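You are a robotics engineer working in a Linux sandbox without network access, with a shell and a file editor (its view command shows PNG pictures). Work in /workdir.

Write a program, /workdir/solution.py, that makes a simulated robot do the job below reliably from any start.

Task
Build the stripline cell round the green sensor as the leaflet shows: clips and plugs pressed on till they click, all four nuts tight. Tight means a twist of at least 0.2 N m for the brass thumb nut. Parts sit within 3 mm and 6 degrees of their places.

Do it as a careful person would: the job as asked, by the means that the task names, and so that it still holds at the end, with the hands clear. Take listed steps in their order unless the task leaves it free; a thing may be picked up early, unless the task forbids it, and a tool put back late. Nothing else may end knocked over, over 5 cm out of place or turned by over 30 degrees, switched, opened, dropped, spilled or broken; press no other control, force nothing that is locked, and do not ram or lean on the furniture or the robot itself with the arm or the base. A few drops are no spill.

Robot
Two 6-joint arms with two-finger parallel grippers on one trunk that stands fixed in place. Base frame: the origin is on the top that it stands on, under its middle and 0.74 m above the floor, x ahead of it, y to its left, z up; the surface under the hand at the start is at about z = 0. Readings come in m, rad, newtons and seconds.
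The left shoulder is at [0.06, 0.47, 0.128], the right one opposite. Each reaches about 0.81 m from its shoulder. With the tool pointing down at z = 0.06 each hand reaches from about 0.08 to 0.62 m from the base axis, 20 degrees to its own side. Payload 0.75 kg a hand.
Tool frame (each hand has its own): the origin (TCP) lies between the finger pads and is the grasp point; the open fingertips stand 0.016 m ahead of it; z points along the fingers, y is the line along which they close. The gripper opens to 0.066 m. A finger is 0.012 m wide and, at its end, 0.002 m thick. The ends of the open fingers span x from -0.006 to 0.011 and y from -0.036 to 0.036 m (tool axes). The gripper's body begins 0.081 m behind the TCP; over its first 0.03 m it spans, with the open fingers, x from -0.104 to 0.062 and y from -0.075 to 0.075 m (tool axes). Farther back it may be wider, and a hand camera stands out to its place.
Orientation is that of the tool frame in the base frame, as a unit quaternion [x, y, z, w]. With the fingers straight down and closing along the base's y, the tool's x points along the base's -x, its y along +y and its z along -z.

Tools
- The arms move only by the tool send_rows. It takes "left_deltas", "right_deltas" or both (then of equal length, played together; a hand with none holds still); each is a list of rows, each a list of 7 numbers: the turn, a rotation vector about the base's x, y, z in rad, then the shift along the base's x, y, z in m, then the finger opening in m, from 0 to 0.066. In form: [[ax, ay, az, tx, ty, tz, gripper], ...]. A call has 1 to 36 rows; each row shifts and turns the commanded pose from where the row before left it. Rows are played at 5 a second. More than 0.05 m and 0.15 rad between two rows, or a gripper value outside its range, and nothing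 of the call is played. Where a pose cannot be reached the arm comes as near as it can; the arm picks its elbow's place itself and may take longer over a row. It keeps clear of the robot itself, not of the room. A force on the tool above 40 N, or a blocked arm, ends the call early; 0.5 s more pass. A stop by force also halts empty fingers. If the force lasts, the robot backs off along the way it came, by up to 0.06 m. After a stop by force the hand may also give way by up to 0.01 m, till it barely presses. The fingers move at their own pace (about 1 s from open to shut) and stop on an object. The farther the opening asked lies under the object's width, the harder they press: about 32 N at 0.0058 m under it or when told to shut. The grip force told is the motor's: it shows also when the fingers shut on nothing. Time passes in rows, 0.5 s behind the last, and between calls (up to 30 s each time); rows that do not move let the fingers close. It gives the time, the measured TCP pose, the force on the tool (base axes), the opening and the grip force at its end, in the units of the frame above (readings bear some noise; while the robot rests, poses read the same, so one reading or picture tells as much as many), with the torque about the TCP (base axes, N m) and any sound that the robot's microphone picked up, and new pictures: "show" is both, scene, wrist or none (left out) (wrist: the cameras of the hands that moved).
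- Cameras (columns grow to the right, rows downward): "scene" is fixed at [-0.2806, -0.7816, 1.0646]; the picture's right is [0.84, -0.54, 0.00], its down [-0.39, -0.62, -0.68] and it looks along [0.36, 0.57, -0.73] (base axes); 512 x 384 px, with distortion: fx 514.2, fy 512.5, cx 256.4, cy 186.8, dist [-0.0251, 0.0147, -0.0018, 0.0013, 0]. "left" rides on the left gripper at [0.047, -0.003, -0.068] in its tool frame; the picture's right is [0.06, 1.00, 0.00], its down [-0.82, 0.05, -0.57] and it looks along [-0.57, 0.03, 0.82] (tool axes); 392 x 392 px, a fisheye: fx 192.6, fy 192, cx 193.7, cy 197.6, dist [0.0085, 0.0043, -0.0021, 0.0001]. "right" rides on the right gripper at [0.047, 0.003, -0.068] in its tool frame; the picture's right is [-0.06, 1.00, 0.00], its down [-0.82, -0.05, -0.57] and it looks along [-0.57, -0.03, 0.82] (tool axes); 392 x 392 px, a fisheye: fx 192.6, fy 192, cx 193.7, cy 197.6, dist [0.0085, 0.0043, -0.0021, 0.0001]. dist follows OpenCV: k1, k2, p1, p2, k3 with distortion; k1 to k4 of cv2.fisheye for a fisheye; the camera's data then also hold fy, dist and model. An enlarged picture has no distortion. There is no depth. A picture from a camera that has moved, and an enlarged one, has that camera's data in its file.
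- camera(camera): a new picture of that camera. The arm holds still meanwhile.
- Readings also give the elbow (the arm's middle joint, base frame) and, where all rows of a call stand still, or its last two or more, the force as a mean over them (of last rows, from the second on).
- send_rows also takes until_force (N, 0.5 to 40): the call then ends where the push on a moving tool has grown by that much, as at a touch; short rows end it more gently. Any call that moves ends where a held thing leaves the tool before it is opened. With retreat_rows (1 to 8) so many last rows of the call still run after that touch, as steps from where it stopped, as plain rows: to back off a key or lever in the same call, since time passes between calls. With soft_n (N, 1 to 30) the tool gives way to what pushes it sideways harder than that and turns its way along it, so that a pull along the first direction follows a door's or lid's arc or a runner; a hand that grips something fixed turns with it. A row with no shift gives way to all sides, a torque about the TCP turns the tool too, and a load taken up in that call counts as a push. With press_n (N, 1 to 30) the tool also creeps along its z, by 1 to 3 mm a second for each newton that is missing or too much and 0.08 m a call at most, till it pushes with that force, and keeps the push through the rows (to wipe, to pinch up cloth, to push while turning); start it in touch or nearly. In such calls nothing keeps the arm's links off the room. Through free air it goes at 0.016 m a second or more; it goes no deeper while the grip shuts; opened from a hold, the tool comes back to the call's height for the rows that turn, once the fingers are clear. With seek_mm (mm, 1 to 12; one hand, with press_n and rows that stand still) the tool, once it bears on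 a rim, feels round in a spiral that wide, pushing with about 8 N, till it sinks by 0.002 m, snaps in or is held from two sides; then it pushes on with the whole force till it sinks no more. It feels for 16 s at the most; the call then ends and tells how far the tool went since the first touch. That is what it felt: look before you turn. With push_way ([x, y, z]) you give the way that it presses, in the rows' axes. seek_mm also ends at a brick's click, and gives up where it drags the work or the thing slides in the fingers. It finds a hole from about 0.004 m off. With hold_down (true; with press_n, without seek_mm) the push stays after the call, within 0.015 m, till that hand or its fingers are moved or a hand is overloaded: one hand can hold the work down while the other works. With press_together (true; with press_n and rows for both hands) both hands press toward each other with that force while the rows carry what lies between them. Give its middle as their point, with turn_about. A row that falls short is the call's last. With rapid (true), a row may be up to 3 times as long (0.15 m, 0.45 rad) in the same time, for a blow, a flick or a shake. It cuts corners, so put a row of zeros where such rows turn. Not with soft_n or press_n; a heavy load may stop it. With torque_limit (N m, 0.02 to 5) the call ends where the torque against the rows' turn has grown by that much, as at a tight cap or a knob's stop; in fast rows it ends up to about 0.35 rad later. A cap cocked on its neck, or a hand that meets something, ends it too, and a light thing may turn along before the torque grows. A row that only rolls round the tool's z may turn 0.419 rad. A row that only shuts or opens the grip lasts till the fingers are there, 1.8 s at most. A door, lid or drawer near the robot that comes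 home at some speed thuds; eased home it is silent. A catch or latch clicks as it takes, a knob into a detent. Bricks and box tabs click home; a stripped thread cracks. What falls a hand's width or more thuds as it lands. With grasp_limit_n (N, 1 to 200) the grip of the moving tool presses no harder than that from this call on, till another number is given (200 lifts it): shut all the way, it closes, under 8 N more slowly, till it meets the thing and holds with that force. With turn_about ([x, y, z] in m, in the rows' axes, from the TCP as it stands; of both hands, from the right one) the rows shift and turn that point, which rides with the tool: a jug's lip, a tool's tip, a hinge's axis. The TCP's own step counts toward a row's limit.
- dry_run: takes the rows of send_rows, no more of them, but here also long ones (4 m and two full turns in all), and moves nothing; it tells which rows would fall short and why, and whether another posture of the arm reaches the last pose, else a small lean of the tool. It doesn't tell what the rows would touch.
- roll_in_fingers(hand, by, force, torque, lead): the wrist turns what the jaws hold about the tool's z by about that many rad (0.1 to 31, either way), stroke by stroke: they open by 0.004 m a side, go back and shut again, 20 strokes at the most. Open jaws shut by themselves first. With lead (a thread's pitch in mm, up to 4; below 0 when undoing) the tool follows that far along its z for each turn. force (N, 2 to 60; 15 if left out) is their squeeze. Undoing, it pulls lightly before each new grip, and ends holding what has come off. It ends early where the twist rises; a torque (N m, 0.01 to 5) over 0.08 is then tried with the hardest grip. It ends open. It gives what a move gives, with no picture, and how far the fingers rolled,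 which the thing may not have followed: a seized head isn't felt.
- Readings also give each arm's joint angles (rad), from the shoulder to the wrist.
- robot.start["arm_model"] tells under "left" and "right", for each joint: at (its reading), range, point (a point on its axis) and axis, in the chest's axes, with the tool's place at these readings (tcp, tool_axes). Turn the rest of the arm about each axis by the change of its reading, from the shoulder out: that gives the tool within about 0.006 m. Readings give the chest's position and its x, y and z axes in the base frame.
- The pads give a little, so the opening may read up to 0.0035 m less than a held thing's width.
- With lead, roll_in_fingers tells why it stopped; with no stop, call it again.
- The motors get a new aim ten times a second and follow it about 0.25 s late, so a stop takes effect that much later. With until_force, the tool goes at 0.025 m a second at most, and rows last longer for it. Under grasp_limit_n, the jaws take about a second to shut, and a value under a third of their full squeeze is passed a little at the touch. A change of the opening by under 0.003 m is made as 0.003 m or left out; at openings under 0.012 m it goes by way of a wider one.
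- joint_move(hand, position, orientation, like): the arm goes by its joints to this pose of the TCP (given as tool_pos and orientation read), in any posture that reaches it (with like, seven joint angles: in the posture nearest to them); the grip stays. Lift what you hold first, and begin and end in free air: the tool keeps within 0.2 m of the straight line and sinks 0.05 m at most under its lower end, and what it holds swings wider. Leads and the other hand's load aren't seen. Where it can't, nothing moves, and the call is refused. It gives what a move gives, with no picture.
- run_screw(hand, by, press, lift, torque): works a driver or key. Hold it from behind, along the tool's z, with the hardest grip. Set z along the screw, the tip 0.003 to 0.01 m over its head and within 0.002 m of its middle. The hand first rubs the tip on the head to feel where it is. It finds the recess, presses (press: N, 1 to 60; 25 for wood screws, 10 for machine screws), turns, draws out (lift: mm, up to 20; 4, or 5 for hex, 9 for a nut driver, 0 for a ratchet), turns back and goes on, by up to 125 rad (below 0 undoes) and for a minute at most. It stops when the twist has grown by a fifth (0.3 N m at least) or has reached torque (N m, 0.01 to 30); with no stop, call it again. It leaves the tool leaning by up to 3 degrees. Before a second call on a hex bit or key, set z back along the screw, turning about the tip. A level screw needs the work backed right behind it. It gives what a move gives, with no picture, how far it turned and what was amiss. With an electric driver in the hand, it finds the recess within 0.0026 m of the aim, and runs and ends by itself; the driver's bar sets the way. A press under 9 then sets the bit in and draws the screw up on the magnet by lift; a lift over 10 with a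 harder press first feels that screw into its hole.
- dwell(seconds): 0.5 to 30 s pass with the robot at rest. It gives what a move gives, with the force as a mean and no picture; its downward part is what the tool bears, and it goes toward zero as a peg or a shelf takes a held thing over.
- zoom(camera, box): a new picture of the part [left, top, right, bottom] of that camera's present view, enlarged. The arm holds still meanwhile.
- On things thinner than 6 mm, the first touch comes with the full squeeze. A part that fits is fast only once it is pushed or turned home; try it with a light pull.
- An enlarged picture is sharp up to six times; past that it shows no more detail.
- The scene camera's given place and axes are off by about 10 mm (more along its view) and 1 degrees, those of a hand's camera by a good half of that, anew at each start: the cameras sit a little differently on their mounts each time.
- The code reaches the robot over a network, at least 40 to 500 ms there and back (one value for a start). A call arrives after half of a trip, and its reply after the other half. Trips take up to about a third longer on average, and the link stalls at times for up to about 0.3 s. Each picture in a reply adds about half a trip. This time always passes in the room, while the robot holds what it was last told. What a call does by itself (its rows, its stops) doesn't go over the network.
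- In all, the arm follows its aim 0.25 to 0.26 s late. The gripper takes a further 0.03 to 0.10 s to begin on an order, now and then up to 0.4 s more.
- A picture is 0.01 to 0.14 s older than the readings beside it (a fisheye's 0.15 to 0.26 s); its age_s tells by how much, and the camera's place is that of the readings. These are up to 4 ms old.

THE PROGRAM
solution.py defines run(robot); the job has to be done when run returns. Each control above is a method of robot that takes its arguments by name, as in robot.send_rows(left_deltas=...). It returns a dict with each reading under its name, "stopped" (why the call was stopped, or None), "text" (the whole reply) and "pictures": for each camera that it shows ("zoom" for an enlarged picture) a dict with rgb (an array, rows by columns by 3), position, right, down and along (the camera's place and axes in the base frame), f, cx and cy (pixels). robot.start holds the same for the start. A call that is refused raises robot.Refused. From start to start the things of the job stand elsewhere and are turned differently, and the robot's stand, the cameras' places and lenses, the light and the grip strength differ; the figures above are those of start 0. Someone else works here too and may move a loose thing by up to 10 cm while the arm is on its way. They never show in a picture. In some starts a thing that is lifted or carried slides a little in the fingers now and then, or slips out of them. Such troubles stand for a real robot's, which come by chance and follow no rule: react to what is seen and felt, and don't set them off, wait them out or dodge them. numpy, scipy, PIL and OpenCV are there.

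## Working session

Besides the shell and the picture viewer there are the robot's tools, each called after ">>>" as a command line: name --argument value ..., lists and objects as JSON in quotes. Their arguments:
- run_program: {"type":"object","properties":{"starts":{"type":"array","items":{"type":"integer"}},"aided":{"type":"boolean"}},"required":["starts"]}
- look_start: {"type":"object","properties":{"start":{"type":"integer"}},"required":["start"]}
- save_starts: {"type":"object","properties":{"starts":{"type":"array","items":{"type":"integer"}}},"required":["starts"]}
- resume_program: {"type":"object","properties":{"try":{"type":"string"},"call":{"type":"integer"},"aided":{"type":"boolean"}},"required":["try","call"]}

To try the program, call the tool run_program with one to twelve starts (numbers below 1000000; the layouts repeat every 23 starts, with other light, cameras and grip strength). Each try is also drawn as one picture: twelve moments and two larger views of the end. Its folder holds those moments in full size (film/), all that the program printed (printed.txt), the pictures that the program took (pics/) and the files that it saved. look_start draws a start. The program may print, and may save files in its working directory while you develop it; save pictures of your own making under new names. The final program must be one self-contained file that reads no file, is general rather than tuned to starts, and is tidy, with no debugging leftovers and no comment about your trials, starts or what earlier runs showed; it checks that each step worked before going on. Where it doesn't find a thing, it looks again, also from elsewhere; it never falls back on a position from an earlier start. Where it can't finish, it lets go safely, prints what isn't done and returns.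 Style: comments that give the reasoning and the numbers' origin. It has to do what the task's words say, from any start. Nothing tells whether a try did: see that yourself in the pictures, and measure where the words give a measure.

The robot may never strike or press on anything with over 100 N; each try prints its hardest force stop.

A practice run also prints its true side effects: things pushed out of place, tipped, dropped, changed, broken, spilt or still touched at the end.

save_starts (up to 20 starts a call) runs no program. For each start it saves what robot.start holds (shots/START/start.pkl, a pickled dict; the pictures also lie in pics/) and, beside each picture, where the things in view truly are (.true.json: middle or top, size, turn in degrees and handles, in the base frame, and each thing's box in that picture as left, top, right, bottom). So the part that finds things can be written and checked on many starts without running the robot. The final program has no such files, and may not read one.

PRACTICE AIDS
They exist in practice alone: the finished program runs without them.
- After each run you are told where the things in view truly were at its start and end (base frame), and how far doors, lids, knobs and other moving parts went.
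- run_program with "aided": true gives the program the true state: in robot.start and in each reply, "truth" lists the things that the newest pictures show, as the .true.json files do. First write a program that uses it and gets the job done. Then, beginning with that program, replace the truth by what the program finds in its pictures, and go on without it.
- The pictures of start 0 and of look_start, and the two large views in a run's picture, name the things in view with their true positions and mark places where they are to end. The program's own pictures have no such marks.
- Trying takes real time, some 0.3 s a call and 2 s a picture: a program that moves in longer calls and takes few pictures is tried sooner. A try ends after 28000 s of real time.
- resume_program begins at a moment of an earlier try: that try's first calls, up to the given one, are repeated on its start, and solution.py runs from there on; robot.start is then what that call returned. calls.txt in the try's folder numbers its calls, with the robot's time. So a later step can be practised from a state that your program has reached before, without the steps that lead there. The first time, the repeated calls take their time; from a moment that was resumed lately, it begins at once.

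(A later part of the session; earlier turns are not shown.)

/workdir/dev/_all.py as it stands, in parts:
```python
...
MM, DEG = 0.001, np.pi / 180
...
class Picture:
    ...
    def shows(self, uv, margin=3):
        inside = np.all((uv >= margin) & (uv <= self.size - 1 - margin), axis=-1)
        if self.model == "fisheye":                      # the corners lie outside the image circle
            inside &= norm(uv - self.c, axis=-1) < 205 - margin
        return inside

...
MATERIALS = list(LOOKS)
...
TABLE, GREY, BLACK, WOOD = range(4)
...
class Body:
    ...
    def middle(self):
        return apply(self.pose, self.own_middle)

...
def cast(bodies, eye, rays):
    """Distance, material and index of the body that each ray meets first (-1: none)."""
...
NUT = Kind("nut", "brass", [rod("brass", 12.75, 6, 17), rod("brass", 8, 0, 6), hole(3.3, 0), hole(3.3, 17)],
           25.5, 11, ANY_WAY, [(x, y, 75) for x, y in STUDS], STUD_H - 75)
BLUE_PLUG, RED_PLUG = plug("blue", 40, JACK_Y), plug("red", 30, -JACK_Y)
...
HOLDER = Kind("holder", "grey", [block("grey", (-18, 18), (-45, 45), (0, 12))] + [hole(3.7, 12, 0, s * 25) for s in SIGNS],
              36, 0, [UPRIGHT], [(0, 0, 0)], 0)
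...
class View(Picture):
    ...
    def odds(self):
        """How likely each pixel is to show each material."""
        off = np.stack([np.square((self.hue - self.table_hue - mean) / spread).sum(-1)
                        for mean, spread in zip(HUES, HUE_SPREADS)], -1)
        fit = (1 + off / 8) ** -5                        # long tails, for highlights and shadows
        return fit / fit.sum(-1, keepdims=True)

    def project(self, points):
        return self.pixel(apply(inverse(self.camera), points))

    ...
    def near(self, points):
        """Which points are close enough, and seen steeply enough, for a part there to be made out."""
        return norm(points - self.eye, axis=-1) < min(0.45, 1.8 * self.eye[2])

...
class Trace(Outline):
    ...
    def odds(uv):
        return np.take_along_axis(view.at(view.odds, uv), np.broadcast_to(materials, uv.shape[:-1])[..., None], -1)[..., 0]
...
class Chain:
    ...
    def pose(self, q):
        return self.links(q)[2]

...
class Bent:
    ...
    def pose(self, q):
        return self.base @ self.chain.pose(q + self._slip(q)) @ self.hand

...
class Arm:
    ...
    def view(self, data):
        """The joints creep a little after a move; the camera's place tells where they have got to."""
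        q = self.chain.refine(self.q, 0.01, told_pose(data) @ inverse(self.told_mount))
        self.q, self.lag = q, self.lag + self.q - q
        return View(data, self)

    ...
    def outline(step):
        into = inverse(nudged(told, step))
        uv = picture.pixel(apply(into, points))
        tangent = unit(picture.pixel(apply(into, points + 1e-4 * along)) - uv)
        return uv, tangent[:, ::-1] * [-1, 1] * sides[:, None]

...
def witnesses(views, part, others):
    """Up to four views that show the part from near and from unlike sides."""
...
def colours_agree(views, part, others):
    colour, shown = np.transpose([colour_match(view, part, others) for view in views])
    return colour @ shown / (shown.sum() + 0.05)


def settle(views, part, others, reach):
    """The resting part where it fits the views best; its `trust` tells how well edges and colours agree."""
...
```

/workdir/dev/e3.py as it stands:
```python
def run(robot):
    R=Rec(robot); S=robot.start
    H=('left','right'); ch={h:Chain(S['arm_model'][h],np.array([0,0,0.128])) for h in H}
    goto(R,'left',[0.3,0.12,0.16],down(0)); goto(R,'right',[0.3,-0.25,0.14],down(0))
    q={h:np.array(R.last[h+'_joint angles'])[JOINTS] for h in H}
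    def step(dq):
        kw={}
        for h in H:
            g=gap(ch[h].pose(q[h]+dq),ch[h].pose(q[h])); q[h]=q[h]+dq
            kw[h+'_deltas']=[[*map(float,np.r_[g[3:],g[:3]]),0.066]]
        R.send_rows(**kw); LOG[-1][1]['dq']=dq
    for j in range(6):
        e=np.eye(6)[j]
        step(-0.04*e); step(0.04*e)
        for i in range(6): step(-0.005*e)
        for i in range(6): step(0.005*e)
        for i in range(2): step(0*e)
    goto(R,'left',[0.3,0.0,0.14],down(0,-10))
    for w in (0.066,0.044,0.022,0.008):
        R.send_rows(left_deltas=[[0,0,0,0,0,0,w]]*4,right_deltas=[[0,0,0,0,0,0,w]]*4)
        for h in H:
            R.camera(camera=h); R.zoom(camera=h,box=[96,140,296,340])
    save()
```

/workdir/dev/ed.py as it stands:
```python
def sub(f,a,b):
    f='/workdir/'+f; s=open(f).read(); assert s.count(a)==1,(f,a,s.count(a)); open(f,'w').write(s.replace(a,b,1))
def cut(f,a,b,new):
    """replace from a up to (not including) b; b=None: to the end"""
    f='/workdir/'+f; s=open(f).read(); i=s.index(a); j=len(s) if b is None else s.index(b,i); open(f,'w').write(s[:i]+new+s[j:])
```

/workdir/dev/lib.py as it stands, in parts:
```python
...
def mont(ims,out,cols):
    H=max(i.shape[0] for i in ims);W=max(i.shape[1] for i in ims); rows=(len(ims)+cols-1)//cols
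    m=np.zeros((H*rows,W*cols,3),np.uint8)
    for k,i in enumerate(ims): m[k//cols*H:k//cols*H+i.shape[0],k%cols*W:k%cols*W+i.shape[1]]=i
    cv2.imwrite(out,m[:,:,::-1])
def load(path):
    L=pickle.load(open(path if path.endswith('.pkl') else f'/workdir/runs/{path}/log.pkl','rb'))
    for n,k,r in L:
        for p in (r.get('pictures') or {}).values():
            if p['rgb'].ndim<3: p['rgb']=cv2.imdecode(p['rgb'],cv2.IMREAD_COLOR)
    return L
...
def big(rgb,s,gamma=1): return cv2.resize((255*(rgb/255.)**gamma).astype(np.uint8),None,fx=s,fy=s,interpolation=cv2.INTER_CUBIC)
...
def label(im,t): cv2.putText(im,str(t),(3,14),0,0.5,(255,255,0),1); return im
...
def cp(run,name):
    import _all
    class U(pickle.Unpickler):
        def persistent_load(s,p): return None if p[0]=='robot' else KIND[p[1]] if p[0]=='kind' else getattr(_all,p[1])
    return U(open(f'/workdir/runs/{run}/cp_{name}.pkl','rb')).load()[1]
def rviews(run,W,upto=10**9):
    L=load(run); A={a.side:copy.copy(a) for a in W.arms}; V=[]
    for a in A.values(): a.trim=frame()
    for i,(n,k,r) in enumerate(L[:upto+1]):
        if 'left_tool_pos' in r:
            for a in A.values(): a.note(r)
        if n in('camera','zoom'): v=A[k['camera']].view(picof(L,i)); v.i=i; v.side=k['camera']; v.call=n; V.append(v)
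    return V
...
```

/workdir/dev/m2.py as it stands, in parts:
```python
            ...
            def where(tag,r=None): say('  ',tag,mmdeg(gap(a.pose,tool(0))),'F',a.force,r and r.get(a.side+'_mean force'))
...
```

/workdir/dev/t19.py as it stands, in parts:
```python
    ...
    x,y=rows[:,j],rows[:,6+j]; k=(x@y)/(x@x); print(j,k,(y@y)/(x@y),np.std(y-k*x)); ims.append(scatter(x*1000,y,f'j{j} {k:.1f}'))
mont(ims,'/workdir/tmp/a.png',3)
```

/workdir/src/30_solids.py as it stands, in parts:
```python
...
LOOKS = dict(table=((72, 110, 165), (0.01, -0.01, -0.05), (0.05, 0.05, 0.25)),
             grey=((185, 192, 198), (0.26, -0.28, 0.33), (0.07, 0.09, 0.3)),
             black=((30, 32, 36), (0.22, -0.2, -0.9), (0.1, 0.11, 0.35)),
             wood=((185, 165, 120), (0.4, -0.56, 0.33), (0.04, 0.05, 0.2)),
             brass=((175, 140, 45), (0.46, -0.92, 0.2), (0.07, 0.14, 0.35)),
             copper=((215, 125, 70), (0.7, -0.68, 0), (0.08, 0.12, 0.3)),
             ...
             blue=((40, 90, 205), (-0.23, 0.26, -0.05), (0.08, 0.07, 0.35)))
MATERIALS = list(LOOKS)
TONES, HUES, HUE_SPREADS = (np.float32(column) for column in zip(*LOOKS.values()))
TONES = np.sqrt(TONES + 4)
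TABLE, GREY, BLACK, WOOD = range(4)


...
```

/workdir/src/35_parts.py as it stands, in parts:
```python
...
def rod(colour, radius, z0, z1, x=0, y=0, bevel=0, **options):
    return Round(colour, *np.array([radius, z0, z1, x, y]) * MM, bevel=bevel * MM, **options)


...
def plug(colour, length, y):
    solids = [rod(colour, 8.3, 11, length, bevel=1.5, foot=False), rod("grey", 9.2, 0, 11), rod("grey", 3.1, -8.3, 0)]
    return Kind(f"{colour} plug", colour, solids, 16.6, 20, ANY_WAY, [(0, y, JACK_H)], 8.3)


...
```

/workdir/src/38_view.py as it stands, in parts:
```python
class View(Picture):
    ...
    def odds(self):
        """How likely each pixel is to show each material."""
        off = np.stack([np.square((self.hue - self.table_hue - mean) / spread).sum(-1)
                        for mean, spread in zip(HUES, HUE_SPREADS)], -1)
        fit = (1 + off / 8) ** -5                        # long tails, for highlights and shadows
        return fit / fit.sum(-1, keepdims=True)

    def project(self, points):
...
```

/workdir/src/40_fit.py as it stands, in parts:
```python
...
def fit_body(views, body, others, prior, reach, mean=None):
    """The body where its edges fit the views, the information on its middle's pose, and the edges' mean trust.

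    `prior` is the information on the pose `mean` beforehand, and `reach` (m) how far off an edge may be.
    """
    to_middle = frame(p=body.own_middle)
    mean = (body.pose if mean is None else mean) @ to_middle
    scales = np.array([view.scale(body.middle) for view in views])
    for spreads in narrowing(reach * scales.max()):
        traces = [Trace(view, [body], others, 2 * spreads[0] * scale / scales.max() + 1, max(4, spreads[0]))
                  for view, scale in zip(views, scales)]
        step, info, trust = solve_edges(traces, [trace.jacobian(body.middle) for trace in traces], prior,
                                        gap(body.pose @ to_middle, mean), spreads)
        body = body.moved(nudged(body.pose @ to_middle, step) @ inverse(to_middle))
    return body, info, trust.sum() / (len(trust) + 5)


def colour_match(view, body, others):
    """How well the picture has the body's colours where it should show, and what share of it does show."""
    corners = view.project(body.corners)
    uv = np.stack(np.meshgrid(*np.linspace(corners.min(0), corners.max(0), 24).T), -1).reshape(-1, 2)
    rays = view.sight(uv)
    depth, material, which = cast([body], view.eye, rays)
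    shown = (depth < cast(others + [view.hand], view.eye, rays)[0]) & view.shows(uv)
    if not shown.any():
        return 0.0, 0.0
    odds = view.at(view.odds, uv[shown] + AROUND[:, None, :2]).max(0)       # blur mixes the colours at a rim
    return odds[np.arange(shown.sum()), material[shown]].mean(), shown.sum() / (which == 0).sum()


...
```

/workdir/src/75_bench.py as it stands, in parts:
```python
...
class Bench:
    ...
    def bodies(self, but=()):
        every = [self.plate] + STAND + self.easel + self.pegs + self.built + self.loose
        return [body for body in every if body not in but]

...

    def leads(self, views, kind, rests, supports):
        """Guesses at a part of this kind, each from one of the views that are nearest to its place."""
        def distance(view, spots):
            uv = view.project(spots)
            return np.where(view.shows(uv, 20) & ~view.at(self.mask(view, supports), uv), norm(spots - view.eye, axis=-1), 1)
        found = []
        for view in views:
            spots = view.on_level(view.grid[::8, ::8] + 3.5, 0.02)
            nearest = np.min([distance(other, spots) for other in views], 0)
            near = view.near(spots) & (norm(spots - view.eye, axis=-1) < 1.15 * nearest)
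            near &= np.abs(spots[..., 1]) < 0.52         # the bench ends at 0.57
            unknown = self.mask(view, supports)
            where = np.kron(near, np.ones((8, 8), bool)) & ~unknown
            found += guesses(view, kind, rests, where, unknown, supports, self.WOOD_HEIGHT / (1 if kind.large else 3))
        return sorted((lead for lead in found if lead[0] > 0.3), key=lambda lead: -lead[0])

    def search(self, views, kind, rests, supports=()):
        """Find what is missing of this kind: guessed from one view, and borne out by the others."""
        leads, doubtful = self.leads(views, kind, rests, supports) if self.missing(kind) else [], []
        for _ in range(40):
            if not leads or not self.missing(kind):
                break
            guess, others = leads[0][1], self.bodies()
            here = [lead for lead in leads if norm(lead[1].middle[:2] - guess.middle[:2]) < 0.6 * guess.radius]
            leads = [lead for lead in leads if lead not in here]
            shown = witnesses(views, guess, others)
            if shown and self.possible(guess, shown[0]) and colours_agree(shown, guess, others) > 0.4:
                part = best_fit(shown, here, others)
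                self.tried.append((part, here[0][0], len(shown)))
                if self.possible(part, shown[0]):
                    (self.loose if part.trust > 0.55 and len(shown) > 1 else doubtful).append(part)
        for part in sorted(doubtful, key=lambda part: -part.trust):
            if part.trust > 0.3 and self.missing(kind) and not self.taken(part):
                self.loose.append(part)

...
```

```bash
cd /workdir && cat dev/lib.py; ls runs/026_start1 | head -40; cat runs/026_start1/printed.txt | cut -c1-200 | tail -50
```

```text
import glob,pickle,sys,os
_src=''.join(open(f).read() for f in sorted(glob.glob('/workdir/src/*.py')))
open('/workdir/dev/_all.py','w').write(_src)
from _all import *
np.set_printoptions(precision=4,suppress=True,linewidth=170)
def views(path):
    L=pickle.load(open(path,'rb')); out=[]; last=None
    for n,k,r in L:
        if 'left_tool_pos' in r: last=r
        if n in('camera','zoom'):
            for c,p in r['pictures'].items(): out.append((k['camera'],n,p,last))
    return out
def draw(pic,tr,trust=None,s=3,im=None):
    if im is None: im=cv2.resize(pic.rgb,None,fx=s,fy=s,interpolation=cv2.INTER_CUBIC)
    for i,uv in enumerate(tr.uv):
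        c=(255,255,0) if trust is None else ((0,255,0) if trust[i]>0.5 else (255,0,0))
        cv2.circle(im,tuple(np.round(((uv+0.5)*s-0.5)*16).astype(int)),16,c,-1,cv2.LINE_AA,4)
    return im
def mont(ims,out,cols):
    H=max(i.shape[0] for i in ims);W=max(i.shape[1] for i in ims); rows=(len(ims)+cols-1)//cols
    m=np.zeros((H*rows,W*cols,3),np.uint8)
    for k,i in enumerate(ims): m[k//cols*H:k//cols*H+i.shape[0],k%cols*W:k%cols*W+i.shape[1]]=i
    cv2.imwrite(out,m[:,:,::-1])
def load(path):
    L=pickle.load(open(path if path.endswith('.pkl') else f'/workdir/runs/{path}/log.pkl','rb'))
    for n,k,r in L:
        for p in (r.get('pictures') or {}).values():
            if p['rgb'].ndim<3: p['rgb']=cv2.imdecode(p['rgb'],cv2.IMREAD_COLOR)
    return L
class Fake:
    def __init__(s,start): s.start=start
class Shot(View):
    def __init__(s,data,camera,tool=None,width=None):
        Picture.__init__(s,data); s.camera=camera; s.tool=tool; s.width=width; s.hidden=np.zeros(s.rgb.shape[:2],bool)
def state(run): return pickle.load(open(f'/workdir/runs/{run}/state.pkl','rb'))
def picof(L,i): return list(L[i][2]['pictures'].values())[0]
def big(rgb,s,gamma=1): return cv2.resize((255*(rgb/255.)**gamma).astype(np.uint8),None,fx=s,fy=s,interpolation=cv2.INTER_CUBIC)
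def dots(im,uv,s,c=(255,255,0),r=1):
    for u in uv:
        if np.all(np.abs(u)<5000): cv2.circle(im,tuple(np.round(((u+0.5)*s-0.5)*16).astype(int)),int(16*r),c,-1,cv2.LINE_AA,4)
    return im
def seg(im,uv,s,c=(255,255,0)):
    cv2.polylines(im,[np.round(((np.clip(uv,-3000,3000)+0.5)*s-0.5)*16).astype(np.int32)],False,c,1,cv2.LINE_AA,4)
def label(im,t): cv2.putText(im,str(t),(3,14),0,0.5,(255,255,0),1); return im
class Shot(View):
    def __init__(s,data,tool,mount,width,table_hue):
        Picture.__init__(s,data); s.tool=tool; s.mount=mount; s.table_hue=table_hue; s.fingers=fingers(round(2*width/MM)/2)
def outline(v,bodies,im,s,c=(255,255,0),others=None):
    for b in bodies: dots(im,Outline(v,[b],others,pitch=3).uv,s,c,0.8)
    return im
NAMES={'green sensor':SENSOR,'white insulator':INSULATOR,'copper strip':STRIP,'contact clip':CLIP,'pillar':PILLAR,'cell roof':ROOF,'brass thumb nut':NUT,'blue attenuator':BLUE_PLUG,'red load':RED_PLUG}
def truth(s):
    import json; T={}
    for f in glob.glob(f'/workdir/shots/{s}/pics/*.true.json'):
        for t in json.load(open(f))['things']: T[(t['name'],tuple(t['centre']))]=t
    return list(T.values())
KIND={k.name:k for k in STEPS+[HOLDER]}
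def nearest_truth(T,name,mid): return min([norm(mid[:2]-t['centre'][:2]) for t in T if NAMES[t['name']].name==name]+[1])
def scatter(x,y,title='',size=(260,330),c=None,lines=False):
    x,y=np.asarray(x,float),np.asarray(y,float); W,H=size; im=np.full((H,W,3),255,np.uint8)
    def sc(v,n):
        lo,hi=v.min(),v.max(); sp=(hi-lo) or 1; st=10**np.floor(np.log10(sp/2)); st*=5 if sp/st>15 else 2 if sp/st>7 else 1
        return (lambda u:(25+(u-lo)/sp*(n-40))),np.arange(np.ceil(lo/st),np.floor(hi/st)+1)*st
    fx,tx=sc(x,W); fy,ty=sc(y,H)
    for t in tx: cv2.line(im,(int(fx(t)),0),(int(fx(t)),H),(220,220,220)); cv2.putText(im,f'{t:g}',(int(fx(t))-8,H-3),0,0.35,(0,0,0))
    for t in ty: cv2.line(im,(0,int(H-fy(t))),(W,int(H-fy(t))),(220,220,220)); cv2.putText(im,f'{t:g}',(0,int(H-fy(t))),0,0.35,(0,0,0))
    c=np.arange(len(x)) if c is None else np.asarray(c,float); cols=cv2.applyColorMap(np.uint8(255*(c-c.min())/(np.ptp(c) or 1))[:,None],cv2.COLORMAP_TURBO)[:,0,::-1]
    for a,b,k in zip(x,y,cols): cv2.circle(im,(int(fx(a)),int(H-fy(b))),2,k.tolist(),-1)
    cv2.putText(im,title,(40,12),0,0.45,(0,0,0)); return im
def replay(run):
    """wide views of a survey run with the final arm models"""
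    L=load(run); S=state(run); F=Fake(L[0][2]); arms={s:Arm(F,s) for s in('left','right')}; V=[]
    for s,a in arms.items(): a.bent=Bent(a.chain,S['errors'][s]); a.mount=S['mount'][s]
    for i,(n,k,r) in enumerate(L):
        if 'left_tool_pos' in r:
            for a in arms.values(): a.note(r)
        if n=='camera': v=arms[k['camera']].view(r['pictures'][k['camera']]); v.i=i; v.side=k['camera']; V.append(v)
    plate=Body(PLATE,S['plate']); plate.pose=flat(*plate.at[:2],PLATE_TOP,yaw_of(plate.pose))
    B=Bench(plate); B.set_easel(S['easel']); return V,B,list(arms.values()),L
def cp(run,name):
    import _all
    class U(pickle.Unpickler):
        def persistent_load(s,p): return None if p[0]=='robot' else KIND[p[1]] if p[0]=='kind' else getattr(_all,p[1])
    return U(open(f'/workdir/runs/{run}/cp_{name}.pkl','rb')).load()[1]
def rviews(run,W,upto=10**9):
    L=load(run); A={a.side:copy.copy(a) for a in W.arms}; V=[]
    for a in A.values(): a.trim=frame()
    for i,(n,k,r) in enumerate(L[:upto+1]):
        if 'left_tool_pos' in r:
            for a in A.values(): a.note(r)
        if n in('camera','zoom'): v=A[k['camera']].view(picof(L,i)); v.i=i; v.side=k['camera']; v.call=n; V.append(v)
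    return V
def relief_im(r,s=1):
    h=r.heights[::-1,::-1]; return cv2.resize(cv2.applyColorMap(np.uint8(np.clip(h/0.1,0,1)*255),cv2.COLORMAP_TURBO)[...,::-1],None,fx=s,fy=s,interpolation=0)
calls.txt
cp_0.pkl
cp_1.pkl
cp_10.pkl
cp_11.pkl
cp_12.pkl
cp_2.pkl
cp_3.pkl
cp_4.pkl
cp_5.pkl
cp_6.pkl
cp_7.pkl
cp_8.pkl
cp_9.pkl
film
film.png
log.pkl
pics
printed.txt
solution.py
[251]   seen pillar l [-0.38  0.54 -0.57] 0.63 U 9.82
[251] pillar left 0.37 0.0 0.0
[259]   held [-0.3 -0.2  0.2  0.3 -0.2  0. ] [0.6, 0.6] [-0.3  0.2 -0.2] w 16.9
[260]   trim [ 0.4 -0.3  0.7 -0.1  0.1 -0.1] 0.79
[264]     at [-0.5  0.  84.2 -0.1  0.1  0.1] [  9.1 -14.9   3.1]
[265]     at [ 0.1 -1.2 13.2 -1.  -0.4  0. ] [ 3.2 -4.8  3.3]
[266]     at [ 0.4 -1.8  7.  -1.2 -0.6 -0. ] [ 1.  -1.5  2.7]
[271] checkpoint 8 t 392.1 wall 436
[274]   seen pillar l [-1.69  1.33 -0.06] 0.65 U 9.43
[277]   seen pillar l [ 0.4   0.8  -0.15] 0.72 U 9.28
[277] pillar left 0.7 10.0 10.0
[286]   held [-0.2  1.4 -0.3 -0.8 -0.3 -0.1] [0.24, 0.19] [7.5 0.5 5.6] w 16.8
[287]   trim [ 1.1 -0.7 -0.2  0.2  0.1  0.1] 0.71
[291]     at [-1.   1.2 84.4 -0.1  0.1 -0. ] [ 0.  -2.9  2.9]
[292]     at [ 0.1  0.6 16.  -1.4 -0.3  0.5] [ 2.9 -7.2  5.1]
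[293]     at [ 0.2  1.2  7.7 -1.  -0.4  0. ] [0.1 5.6 1.3]
[298] checkpoint 9 t 423.2 wall 475
[301]   seen pillar l [-1.59  3.48 -0.28] 0.67 U 9.89
[301] pillar left 1.03 20.0 20.0
[311]   held [-0.3  0.5  0.2 -0.2 -0.2 -0.1] [0.46, 0.47] [-0.3  0.2 -0.2] w 16.8
[312]   trim [ 0.7  0.9  1.1 -0.1 -0.2 -0.2] 0.76
[316]     at [-0.6  2.3 77.1  0.7  0.4  0.1] [ 10.5 -17.9   2.7]
[317]     at [ 0.9 -0.  14.8 -1.6 -0.8  0.1] [ 4.4 -9.3  5. ]
[318]     at [ 0.4  1.4 -0.2 -0.3 -0.1 -0. ] [-3.9 10.4 -0.7]
[323] checkpoint 10 t 452.8 wall 515
[326]   seen roof r [ 0.92  0.13 -0.45] 0.77 U 12.92
[326] roof right 0.06 0.32 0.0
[335]   held [ 0.2 -0.  -0.  -0.1 -0.3  0. ] [0.69, 0.69] [ 0.2 -0.  -0.3] w 17.5
[336]   trim [-0. -0. -0. -0.  0.  0.] 0.0
[340]     at [-0.6  0.2 10.2  0.3  0.1 -0. ] [0.2 1.4 0.7]
[341]     at [-0.7  0.2  2.8  0.4 -0.  -0.2] [0.5 1.3 5.9]
[346] checkpoint 11 t 485.0 wall 548
[346] no plan blue plug
[346] checkpoint 12 t 485.0 wall 548
[349]   seen red plug r [-0.98  0.73  0.67] 0.46 L 1.34
[349] red plug right 2.06 40.0 50.0
Traceback (most recent call last):
  File "solution.py", line 1843, in run
    W.take(plan); c=a.clicks; W.insert(a,plan.goal); p=a.held.moved(plan.goal); W.bench.built.append(p); W.let_go(a,opening_for(kind))
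    ~~~~~~^^^^^^
  File "solution.py", line 1653, in take
    self.grip(arm, part, plan.pick)
    ~~~~~~~~~^^^^^^^^^^^^^^^^^^^^^^
  File "solution.py", line 1645, in grip
    raise Trouble(f"a finger landed on the {part.kind.name}")
<run_path>.Trouble: a finger landed on the red plug
```

```bash
cd /workdir && head -60 runs/026_start1/printed.txt | cut -c1-200; ls runs/026_start1/film runs/026_start1/pics | head -30; tail -8 runs/026_start1/calls.txt | cut -c1-250
```

```text
[43] [('blue plug', 1)]
[43] checkpoint 0 t 80.5 wall 106
[46]   seen sensor r [0.62 1.73 1.26] 0.75 U 0.91
[46] sensor right 0.4 0.09 0.0
[53]   held [-0.2  0.2  0.6 -0.3 -0.2 -0.2] [0.64, 0.51] [-2.8  2.1  4.1] w 34.9
[54]   trim [-0.6  1.1  1.5  0.3 -0.3  0.3] 0.66
[58]     at [ 4.1 -0.9  6.4  0.5 -0.5 -0.5] [ 0.3 -0.9 18.5]
[59]     bear 7 [ 0.  -0.1 -0. ] [-2.5 -2.6 13.6]
[63]     at [-3.6 -0.4  6.4  0.2 -0.   0.6] [-2.2 -2.9 13.7]
[64]     bear 7 [ 0.   0.1 -0. ] [ 5.3  6.8 12.6]
[67]     at [-0.6  1.1  6.4  0.5 -0.3  0. ] [ 1.2  2.1 13.8]
[68]     bear 7 [-0.  0. -0.] [ 3.2  5.9 12.7]
[71]   held [-0.2 -0.  -0.7  0.1 -0.6  0.1] [0.66, 0.66] [-0.2 -0.7 -0.6] w 34.9
[72]   trim [-1.5  1.2 -0.3  0.2 -0.6  0.5] 0.66
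[74]     at [ 0.1 -0.2  4.1  0.5 -0.1  0.2] [-0.7  0.9  9.3]
[75]     bear 7 [-0.1  0.1 -1.6] [1.2 4.7 9.8]
[77]     at [ 1.6  1.1  4.7  0.8 -0.4 -0.2] [0.9 1.2 9.5]
[78]     bear 7 [-0.  -0.1 -0.3] [ 2.5  6.4 11.2]
[80]     at [ 1.2  1.1  4.7  0.7 -0.4 -0.2] [0.4 0.4 9. ]
[81]     bear 7 [-0.  -0.1 -0.2] [ 2.3  5.1 13.6]
[84]   held [-0.3  0.1 -0.7 -0.6 -0.9  0.4] [0.64, 0.64] [-0.3 -0.7 -0.9] w 34.9
[85]   trim [-1.6  1.2 -1.1  0.  -0.5  0.5] 0.63
[87]     at [-0.1  0.2  4.1  0.6 -0.1  0.1] [ 0.4 -0.4  8.6]
[88]     bear 7 [-0.8 -0.9 -2.2] [-1.5 -1.3  7.5]
[93] checkpoint 1 t 169.7 wall 180
[97]   seen insulator l [1.52 1.13 0.27] 0.76 U 2.43
[97] insulator left 0.33 0.0 0.0
[105]   held [-0.1  0.4  0.7 -0.3 -0.1  0. ] [0.52, 0.52] [-0.1  0.7 -0.1] w 18.7
[106]   trim [-0.4 -0.3 -0.5 -0.   0.  -0.1] 0.74
[110]     at [-0.1  0.3 39.6 -0.3 -0.2  0.2] [-0.1 -1.9  2.2]
[111]     at [-0.7 -0.1  9.1 -0.3  0.1 -0.1] [ 1.3 -1.8  3.6]
[112]     at [-0.2  0.1  0.8 -0.5 -0.3  0.2] [ 0.6 -2.4  5.4]
[117] checkpoint 2 t 199.6 wall 207
[120]   seen insulator l [ 1.28  0.47 -1.07] 0.76 U 2.14
[120] insulator left 0.7 20.0 20.0
[129]   held [ 0.1  0.2  0.   0.2 -0.1 -0.1] [0.46, 0.46] [ 0.1  0.  -0. ] w 18.4
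[130]   trim [-0.2  0.7 -0.4 -0.3 -0.2 -0.2] 0.73
[134]     at [-0.   0.7 40.4  0.2 -0.1 -0.3] [  4.4 -14.    1.8]
[135]     at [-0.1  1.2  9.7 -0.1 -0.1  0.1] [ 1.3 -3.3  3.7]
[136]     at [-0.5  1.1  1.9 -0.3 -0.   0.1] [ 1.3 -4.1  3.5]
[141] checkpoint 3 t 227.3 wall 235
[143]   seen strip l [ 0.75 -0.42  0.32] 0.79 U 13.01
[143] strip left 0.55 1.7 0.0
[150]   held [-0.5 -0.1  1.   0.1 -0.5 -0.1] [0.77, 0.77] [-0.5  1.  -0.5] w 47.4
[151]   trim [-0.2  0.2  0.2 -0.   0.1 -0.1] 0.8
[154]     at [-0.3 -0.3  5.2 -0.1  0.3 -0.1] [-0.2 -1.4  2.2]
[155]     at [-0.2 -0.2  0.8 -0.1  0.2 -0. ] [ 1.3 -0.2  4.6]
[160] checkpoint 4 t 252.2 wall 263
[163]   seen clip l [ 0.46 -0.67 -1.39] 0.61 U 0.08
[163] clip left 0.53 0.0 0.0
[170]   held [ 0.1  0.3 -1.2 -0.2 -0.5 -0. ] [0.72, 0.72] [ 0.2 -1.3 -0.8] w 14.9
[171]   trim [ 0.   0.9  0.1 -0.1  0.2 -0.1] 0.75
[175]     at [-2.7 -1.1 10.7 -0.   0.1 -0.2] [-0.5 -1.4 15.5]
[176]     bear 7 [-0.4  0.2 -0.1] [1.2 1.6 8.3]
[179]     at [ 0.3  0.   3.9  0.1 -0.1  0.3] [-0.7 -1.1  3.5]
[180]     at [ 0.1 -0.1  2.   0.  -0.1  0.3] [ 1.4 -3.6  8.7]
[188]   trim [-0.   1.  -0.1 -0.1  0.  -0.2] 0.77
[191]     heard: snap
[191]     bear 18 [-0.7  0.4 -1.1] [ 4.1 -6.6 24. ]
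[193] click True
runs/026_start1/film:
00_0s.png
01_25s.png
02_58s.png
03_78s.png
04_136s.png
05_161s.png
06_203s.png
07_239s.png
08_297s.png
09_347s.png
10_433s.png
11_492s.png

runs/026_start1/pics:
000_left.json
000_left.png
000_right.json
000_right.png
000_scene.json
000_scene.png
004_right.json
004_right.png
006_right.json
006_right.png
009_right.json
009_right.png
011_right.json
011_right.png
014_right.json
343 483.6 s send_rows
344 485.0 s send_rows
345 485.1 s camera
346 485.2 s zoom
347 489.3 s send_rows
348 489.4 s camera
349 489.5 s zoom
350 491.5 s send_rows
```

View /workdir/runs/026_start1/film.png

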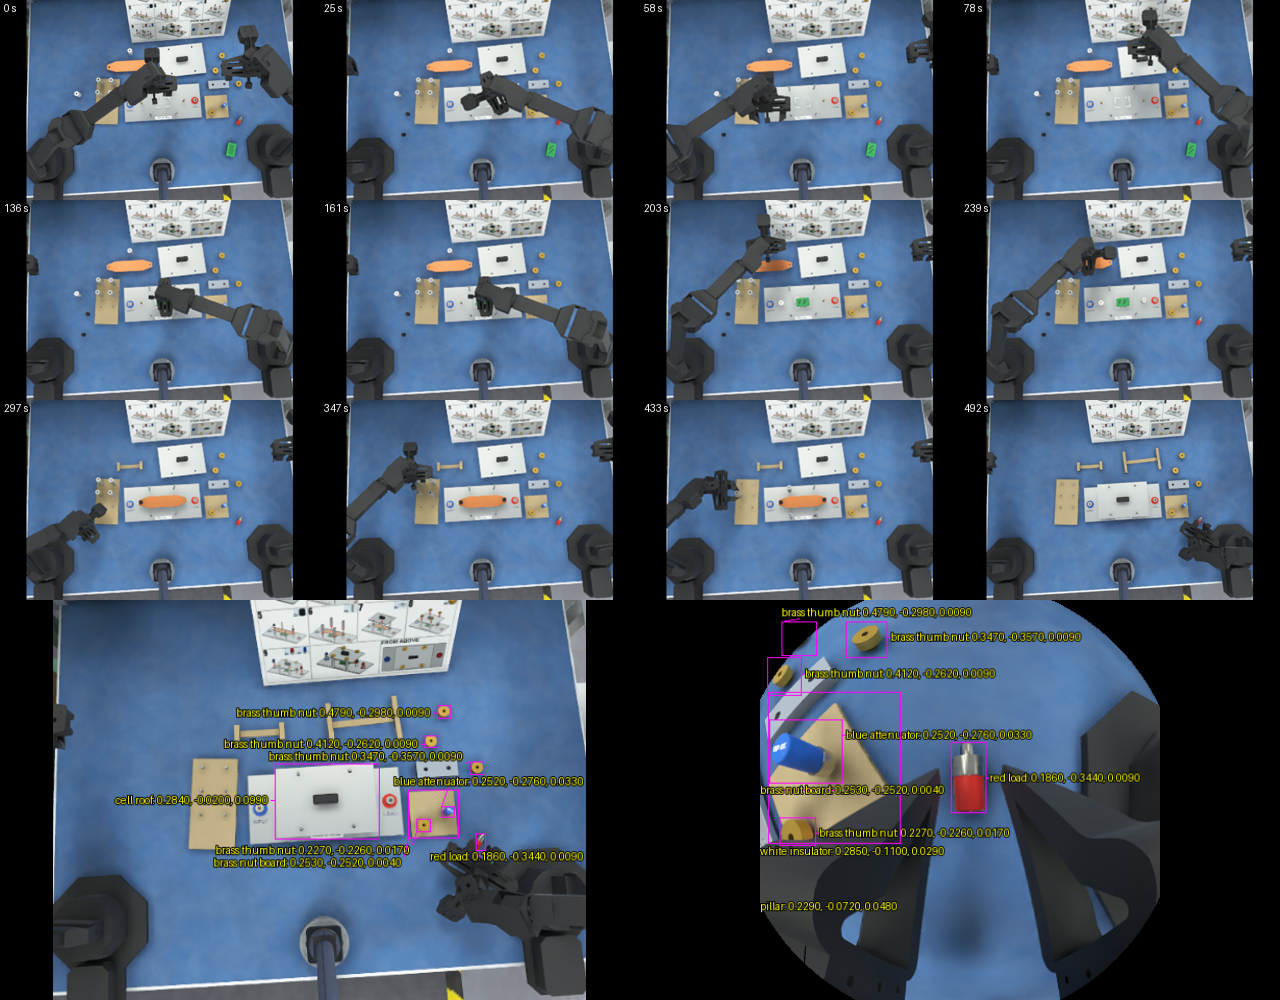

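```bash
cd /workdir/dev && cat > t27.py <<'E'
from lib import *
L=load('026_start1')
for i in (347,350):
    n,k,r=L[i]; print(i,len(k['right_deltas']),np.sum(k['right_deltas'],0)); print(r['text'][:900])
W=cp('026_start1',0)
V=rviews('026_start1',W,43)
B=W.bench
print([(p.kind.name,p.middle.round(3).tolist(),round(p.trust,2)) for p in B.loose if p.kind in (NUT,RED_PLUG,BLUE_PLUG,HOLDER)])
pt=np.array([0.252,-0.276,0.033]); ims=[]
for v in V:
    uv=v.project(pt)
    if v.shows(uv) and v.near(pt):
        u0=np.clip(uv.astype(int)-35,0,392-70); 
        a=big(v.rgb[u0[1]:u0[1]+70,u0[0]:u0[0]+70],3); o=v.odds[u0[1]:u0[1]+70,u0[0]:u0[0]+70]
        b=big(np.uint8(255*o[...,[MATERIALS.index('blue'),TABLE,GREY]]),3)
        ims.append(label(np.vstack([a,b]),v.i))
mont(ims,'/workdir/tmp/a.png',6)
E
python t27.py
```

```text
347 16 [-0.6094 -0.3851  0.8985 -0.121  -0.3248 -0.1058  0.4256]
t: 489.3
left_tool_pos: [0.3877, 0.4438, 0.2525]
left_orientation: [0.013, 0.999, 0.045, 0.002]
left_wrist_force: [2.0, 0.7, 0.9]
left_wrist_torque: [0.0, -0.04, 0.03]
left_gripper_width: 0.0283
left_grip_force: 0.0
left_joint angles: [0.134, -0.098, 0.0, 1.606, -0.091, 1.641, 0.103]
left_elbow: [0.09, 0.4661, 0.4318]
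right_tool_pos: [0.165, -0.3434, 0.0729]
right_orientation: [0.898, -0.319, 0.283, 0.107]
right_wrist_force: [1.0, 6.2, -2.3]
right_wrist_torque: [-0.06, -0.02, -0.18]
right_gripper_width: 0.0276
right_grip_force: 0.0
right_joint angles: [1.485, -0.276, 0.0, 2.562, -0.511, 1.285, -0.719]
right_elbow: [0.058, -0.4939, 0.433]
right joints allow a turn about the tool's z of: [3.665, -2.269]
chest position: [-0.0001, -0.0002, 0.128]
chest axes: [[1.0, 0.0, 0.0], [0.0, 1.0, 0.0], [0.0, 0.0, 1.0]]
350 6 [-0.0331 -0.0325  0.0028 -0.0021 -0.0017 -0.0536  0.1596]
t: 491.5
left_tool_pos: [0.3876, 0.4439, 0.2525]
left_orientation: [0.013, 0.999, 0.045, 0.002]
left_wrist_force: [2.2, -0.8, 1.1]
left_wrist_torque: [-0.03, -0.03, 0.03]
left_gripper_width: 0.0283
left_grip_force: 0.2
left_joint angles: [0.134, -0.098, 0.0, 1.606, -0.091, 1.641, 0.103]
left_elbow: [0.09, 0.4661, 0.4318]
right_tool_pos: [0.1633, -0.3448, 0.0399]
right_orientation: [0.896, -0.315, 0.293, 0.11]
right_wrist_force: [1.5, 0.6, 3.3]
right_wrist_torque: [-0.09, 0.02, -0.02]
right_gripper_width: 0.0276
right_grip_force: 0.0
right_joint angles: [1.51, -0.152, 0.0, 2.613, -0.55, 1.159, -0.606]
right_elbow: [0.0611, -0.4569, 0.434]
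right hand out of reach, approached as far as the arm can: row 4 (row 4: the arm would meet the robot's body; short by 0.008 m and 0.0 rad)
right joints allow a turn about the tool's z of: [3.665, -2.443]
chest position: [-0.0001, -0.0002, 0.128]
chest a
[('holder', [0.349, -0.272, 0.009], np.float64(0.69)), ('red plug', [0.185, -0.348, 0.01], np.float64(0.55)), ('nut', [0.411, -0.264, 0.01], np.float64(0.66)), ('nut', [0.346, -0.359, 0.01], np.float64(0.63)), ('nut', [0.478, -0.299, 0.01], np.float64(0.63)), ('nut', [0.226, -0.229, 0.017], np.float64(0.69))]
```

View /workdir/tmp/a.png

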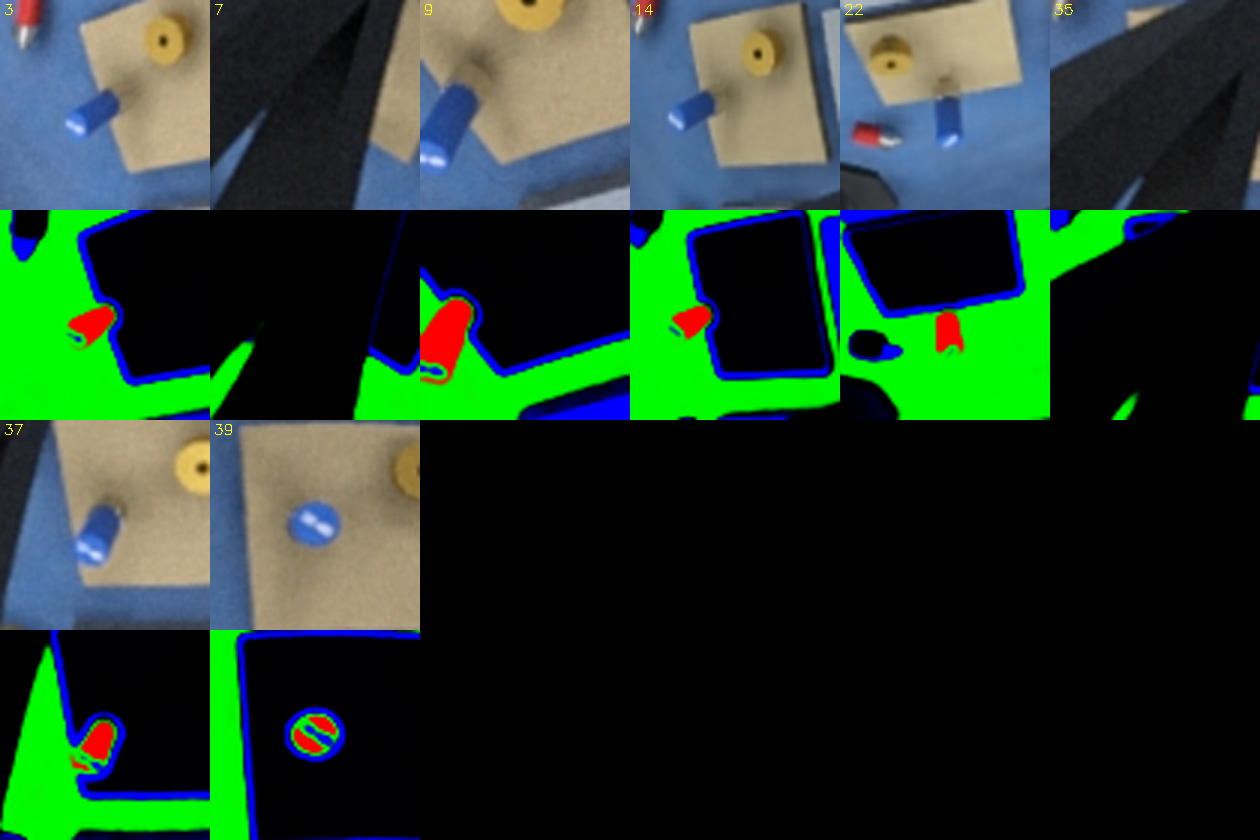

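```bash
cd /workdir/dev
python - <<'E'
from ed import *
sub('src/75_bench.py','def leads(self, views, kind, rests, supports):\n        """Guesses at a part of this kind, each from one of the views that are nearest to its place."""','def leads(self, views, kind, rests, supports, slack):\n        """Guesses at a part of this kind, from the views that are at most `slack` times as far from it as the nearest."""')
sub('src/75_bench.py','< 1.15 * nearest)','< slack * nearest)')
sub('src/75_bench.py','def search(self, views, kind, rests, supports=()):','def search(self, views, kind, rests, supports=(), slack=1.15):')
sub('src/75_bench.py','self.leads(views, kind, rests, supports) if','self.leads(views, kind, rests, supports, slack) if')
E
cat > t28.py <<'E'
from lib import *
import time
W=cp('026_start1',0)
V=rviews('026_start1',W,43)
B=W.bench; B.tried=[]
t=time.time()
B.search(V,BLUE_PLUG,BLUE_PLUG.rests,(),2)
print(time.time()-t,[(p.kind.name,p.middle.round(3).tolist(),round(p.trust,2),p.pose[2,2],s,n) for p,s,n in B.tried])
E
python t28.py
```

```text
4.106363773345947 [('blue plug', [0.253, -0.283, 0.032], np.float64(0.24), np.float64(0.9998737856321006), np.float32(0.58166116), 4)]
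```

```bash
cd /workdir/dev && python - <<'E'
from ed import *
sub('src/30_solids.py','''MATERIALS = list(LOOKS)
TONES, HUES, HUE_SPREADS = (np.float32(column) for column in zip(*LOOKS.values()))
TONES = np.sqrt(TONES + 4)
TABLE, GREY, BLACK, WOOD = range(4)
''','''MATERIALS = list(LOOKS) + ["steel"]                      # polished steel has no look of its own
TABLE, GREY, BLACK, WOOD, STEEL = 0, 1, 2, 3, len(LOOKS)
TONES, HUES, HUE_SPREADS = (np.float32(column) for column in zip(*LOOKS.values()))
TONES = np.sqrt(np.vstack([TONES, TONES[GREY]]) + 4)
''')
sub('src/38_view.py','''        return fit / fit.sum(-1, keepdims=True)
''','''        fit /= fit.sum(-1, keepdims=True)
        return np.dstack([fit, fit[..., [GREY, BLACK, WOOD]].sum(-1)])      # what steel may mirror
''')
sub('src/35_parts.py','rod("grey", 9.2, 0, 11), rod("grey", 3.1, -8.3, 0)]','rod("steel", 9.2, 0, 11), rod("steel", 3.1, -8.3, 0)]')
sub('src/40_fit.py','''    return body, info, trust.sum() / (len(trust) + 5)
''','''    # Steel may mirror just what lies behind it, so those of its edges that don't show are not held against the fit.
    steel = np.concatenate([(trace.materials == STEEL).any(1) for trace in traces])
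    return body, info, trust.sum() / (np.where(steel, trust, 1).sum() + 5)
''')
E
cat >> t28.py <<'E'
p=B.tried[0][0]; ims=[]
for v in witnesses(V,p,B.bodies([p])):
    im=outline(v,[p],big(v.rgb,4),4,others=[]); u=(np.clip(v.project(p.middle).astype(int)-35,0,392-70))*4
    ims.append(label(im[u[1]:u[1]+280,u[0]:u[0]+280].copy(),f'{v.i} {colour_match(v,p,[])[0]:.2f}'))
mont(ims,'/workdir/tmp/a.png',4)
E
python t28.py
```

```text
4.5128397941589355 [('blue plug', [0.265, -0.287, 0.03], np.float64(0.28), np.float64(-0.9991035987545702), np.float32(0.5816849), 4), ('blue plug', [0.278, -0.293, 0.008], np.float64(0.22), np.float64(0.009164066173913757), np.float32(0.4296276), 4), ('blue plug', [0.251, -0.279, 0.036], np.float64(0.54), np.float64(0.9998928405330504), np.float32(0.41047788), 4)]
```

View /workdir/tmp/a.png

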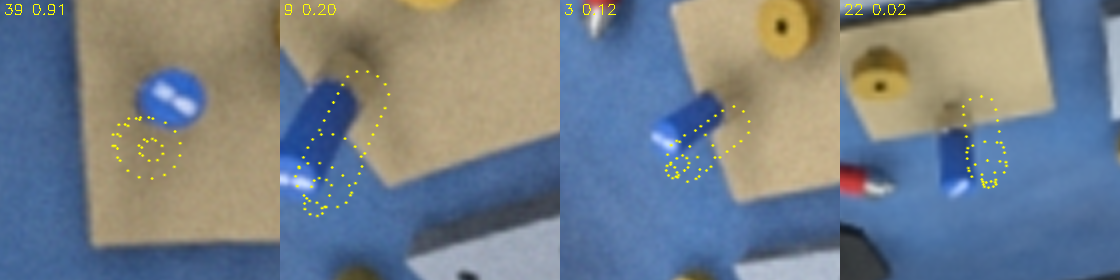

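```bash
cd /workdir/dev && python - <<'E'
from ed import *
sub('src/40_fit.py','''    depth, material, which = cast([body], view.eye, rays)
    shown = (depth < cast(others + [view.hand], view.eye, rays)[0]) & view.shows(uv)
''','''    depth, material, which = cast([body], view.eye, rays)
    telling = (which == 0) & (material != STEEL)
    shown = telling & (depth < cast(others + [view.hand], view.eye, rays)[0]) & view.shows(uv)
''')
sub('src/40_fit.py','shown.sum() / (which == 0).sum()','shown.sum() / telling.sum()')
E
python t28.py; cat t22.py
```

```text
3.935615062713623 []
from lib import *
import time
ims=[]
for run in sys.argv[1:]:
    s=int(run.split('start')[1]); V,B,A,L=replay(run); T=truth(s%23) if s%23<20 else []; out=[]
    for kind in (ROOF,STRIP,HOLDER,SENSOR,BLUE_PLUG,RED_PLUG,NUT,PILLAR,INSULATOR,CLIP):
        t=time.time(); B.tried=[]; B.search(V,kind,kind.rests[:1] if kind.colour==GREY else kind.rests)
        o=f'{kind.name[:4]}({time.time()-t:.0f}s'+(f' MISS{B.missing(kind)}' if B.missing(kind) else '')+')'
        for p,sc,n in B.tried:
            d=nearest_truth(T,kind.name,p.middle); ok=p in B.loose
            if ok or p.trust>0.2: o+=f" {'' if ok else '-'}{p.trust*100:.0f}{'L' if p.rest is LYING else 'I' if p.rest is INVERTED else ''}/{p.bottom*1000:.0f}{'!' if 0.012<d<1 else ''}"
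        out.append(o)
    print(s,' '.join(out))
    ims+=[outline(v,B.loose,big(v.rgb,1),1) for v in (V[-5],V[-4],V[-2],V[-1])]
mont(ims,'../tmp/a.png',4)Traceback (most recent call last):
  File "/workdir/dev/t28.py", line 9, in <module>
    p=B.tried[0][0]; ims=[]
      ~~~~~~~^^^
IndexError: list index out of range
```

```bash
cd /workdir/dev && cat > t28.py <<'E'
from lib import *
import time
W=cp('026_start1',0)
V=rviews('026_start1',W,43)
B=W.bench; B.tried=[]
L=B.leads(V,BLUE_PLUG,BLUE_PLUG.rests,(),2); print(len(L))
for s,p in L[:14]:
    o=B.bodies(); w=witnesses(V,p,o)
    f=settle(w,p,o,3*MM)
    print(round(s,2),p.middle.round(3),round(p.pose[2,2]),round(colours_agree(w,p,o),2),'->',f.middle.round(3),round(f.trust,2),round(colours_agree(w,f,o),2))
E
python t28.py
```

```text
120
0.68 [ 0.272 -0.32   0.013] 0 0.36 -> [ 0.273 -0.322  0.009] 0.11 0.33
0.66 [ 0.27  -0.321  0.013] 0 0.16 -> [ 0.274 -0.324  0.007] 0.02 0.14
0.58 [ 0.258 -0.293  0.028] 1 0.4 -> [ 0.255 -0.288  0.028] 0.26 0.58
0.56 [ 0.261 -0.288  0.013] 0 0.18 -> [ 0.262 -0.29   0.011] 0.05 0.18
0.56 [ 0.257 -0.312  0.013] 0 0.27 -> [ 0.256 -0.306  0.018] 0.14 0.35
0.55 [ 0.274 -0.318  0.013] 0 0.3 -> [ 0.272 -0.32   0.01 ] 0.12 0.32
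0.54 [ 0.256 -0.291  0.028] 1 0.5 -> [ 0.253 -0.281  0.034] 0.43 0.69
0.54 [ 0.254 -0.295  0.013] 0 0.41 -> [ 0.253 -0.291  0.023] 0.2 0.4
0.52 [ 0.256 -0.31   0.013] 0 0.26 -> [ 0.256 -0.304  0.018] 0.15 0.36
0.51 [ 0.25  -0.299  0.013] 0 0.39 -> [ 0.251 -0.303  0.012] 0.19 0.37
0.51 [ 0.253 -0.297  0.013] 0 0.38 -> [ 0.253 -0.299  0.013] 0.19 0.38
0.5 [ 0.263 -0.322  0.013] 0 0.29 -> [ 0.262 -0.328  0.01 ] 0.18 0.41
0.5 [ 0.265 -0.288  0.028] -1 0.32 -> [ 0.265 -0.287  0.03 ] 0.19 0.31
0.5 [ 0.254 -0.294  0.013] 0 0.4 -> [ 0.252 -0.291  0.02 ] 0.21 0.42
```

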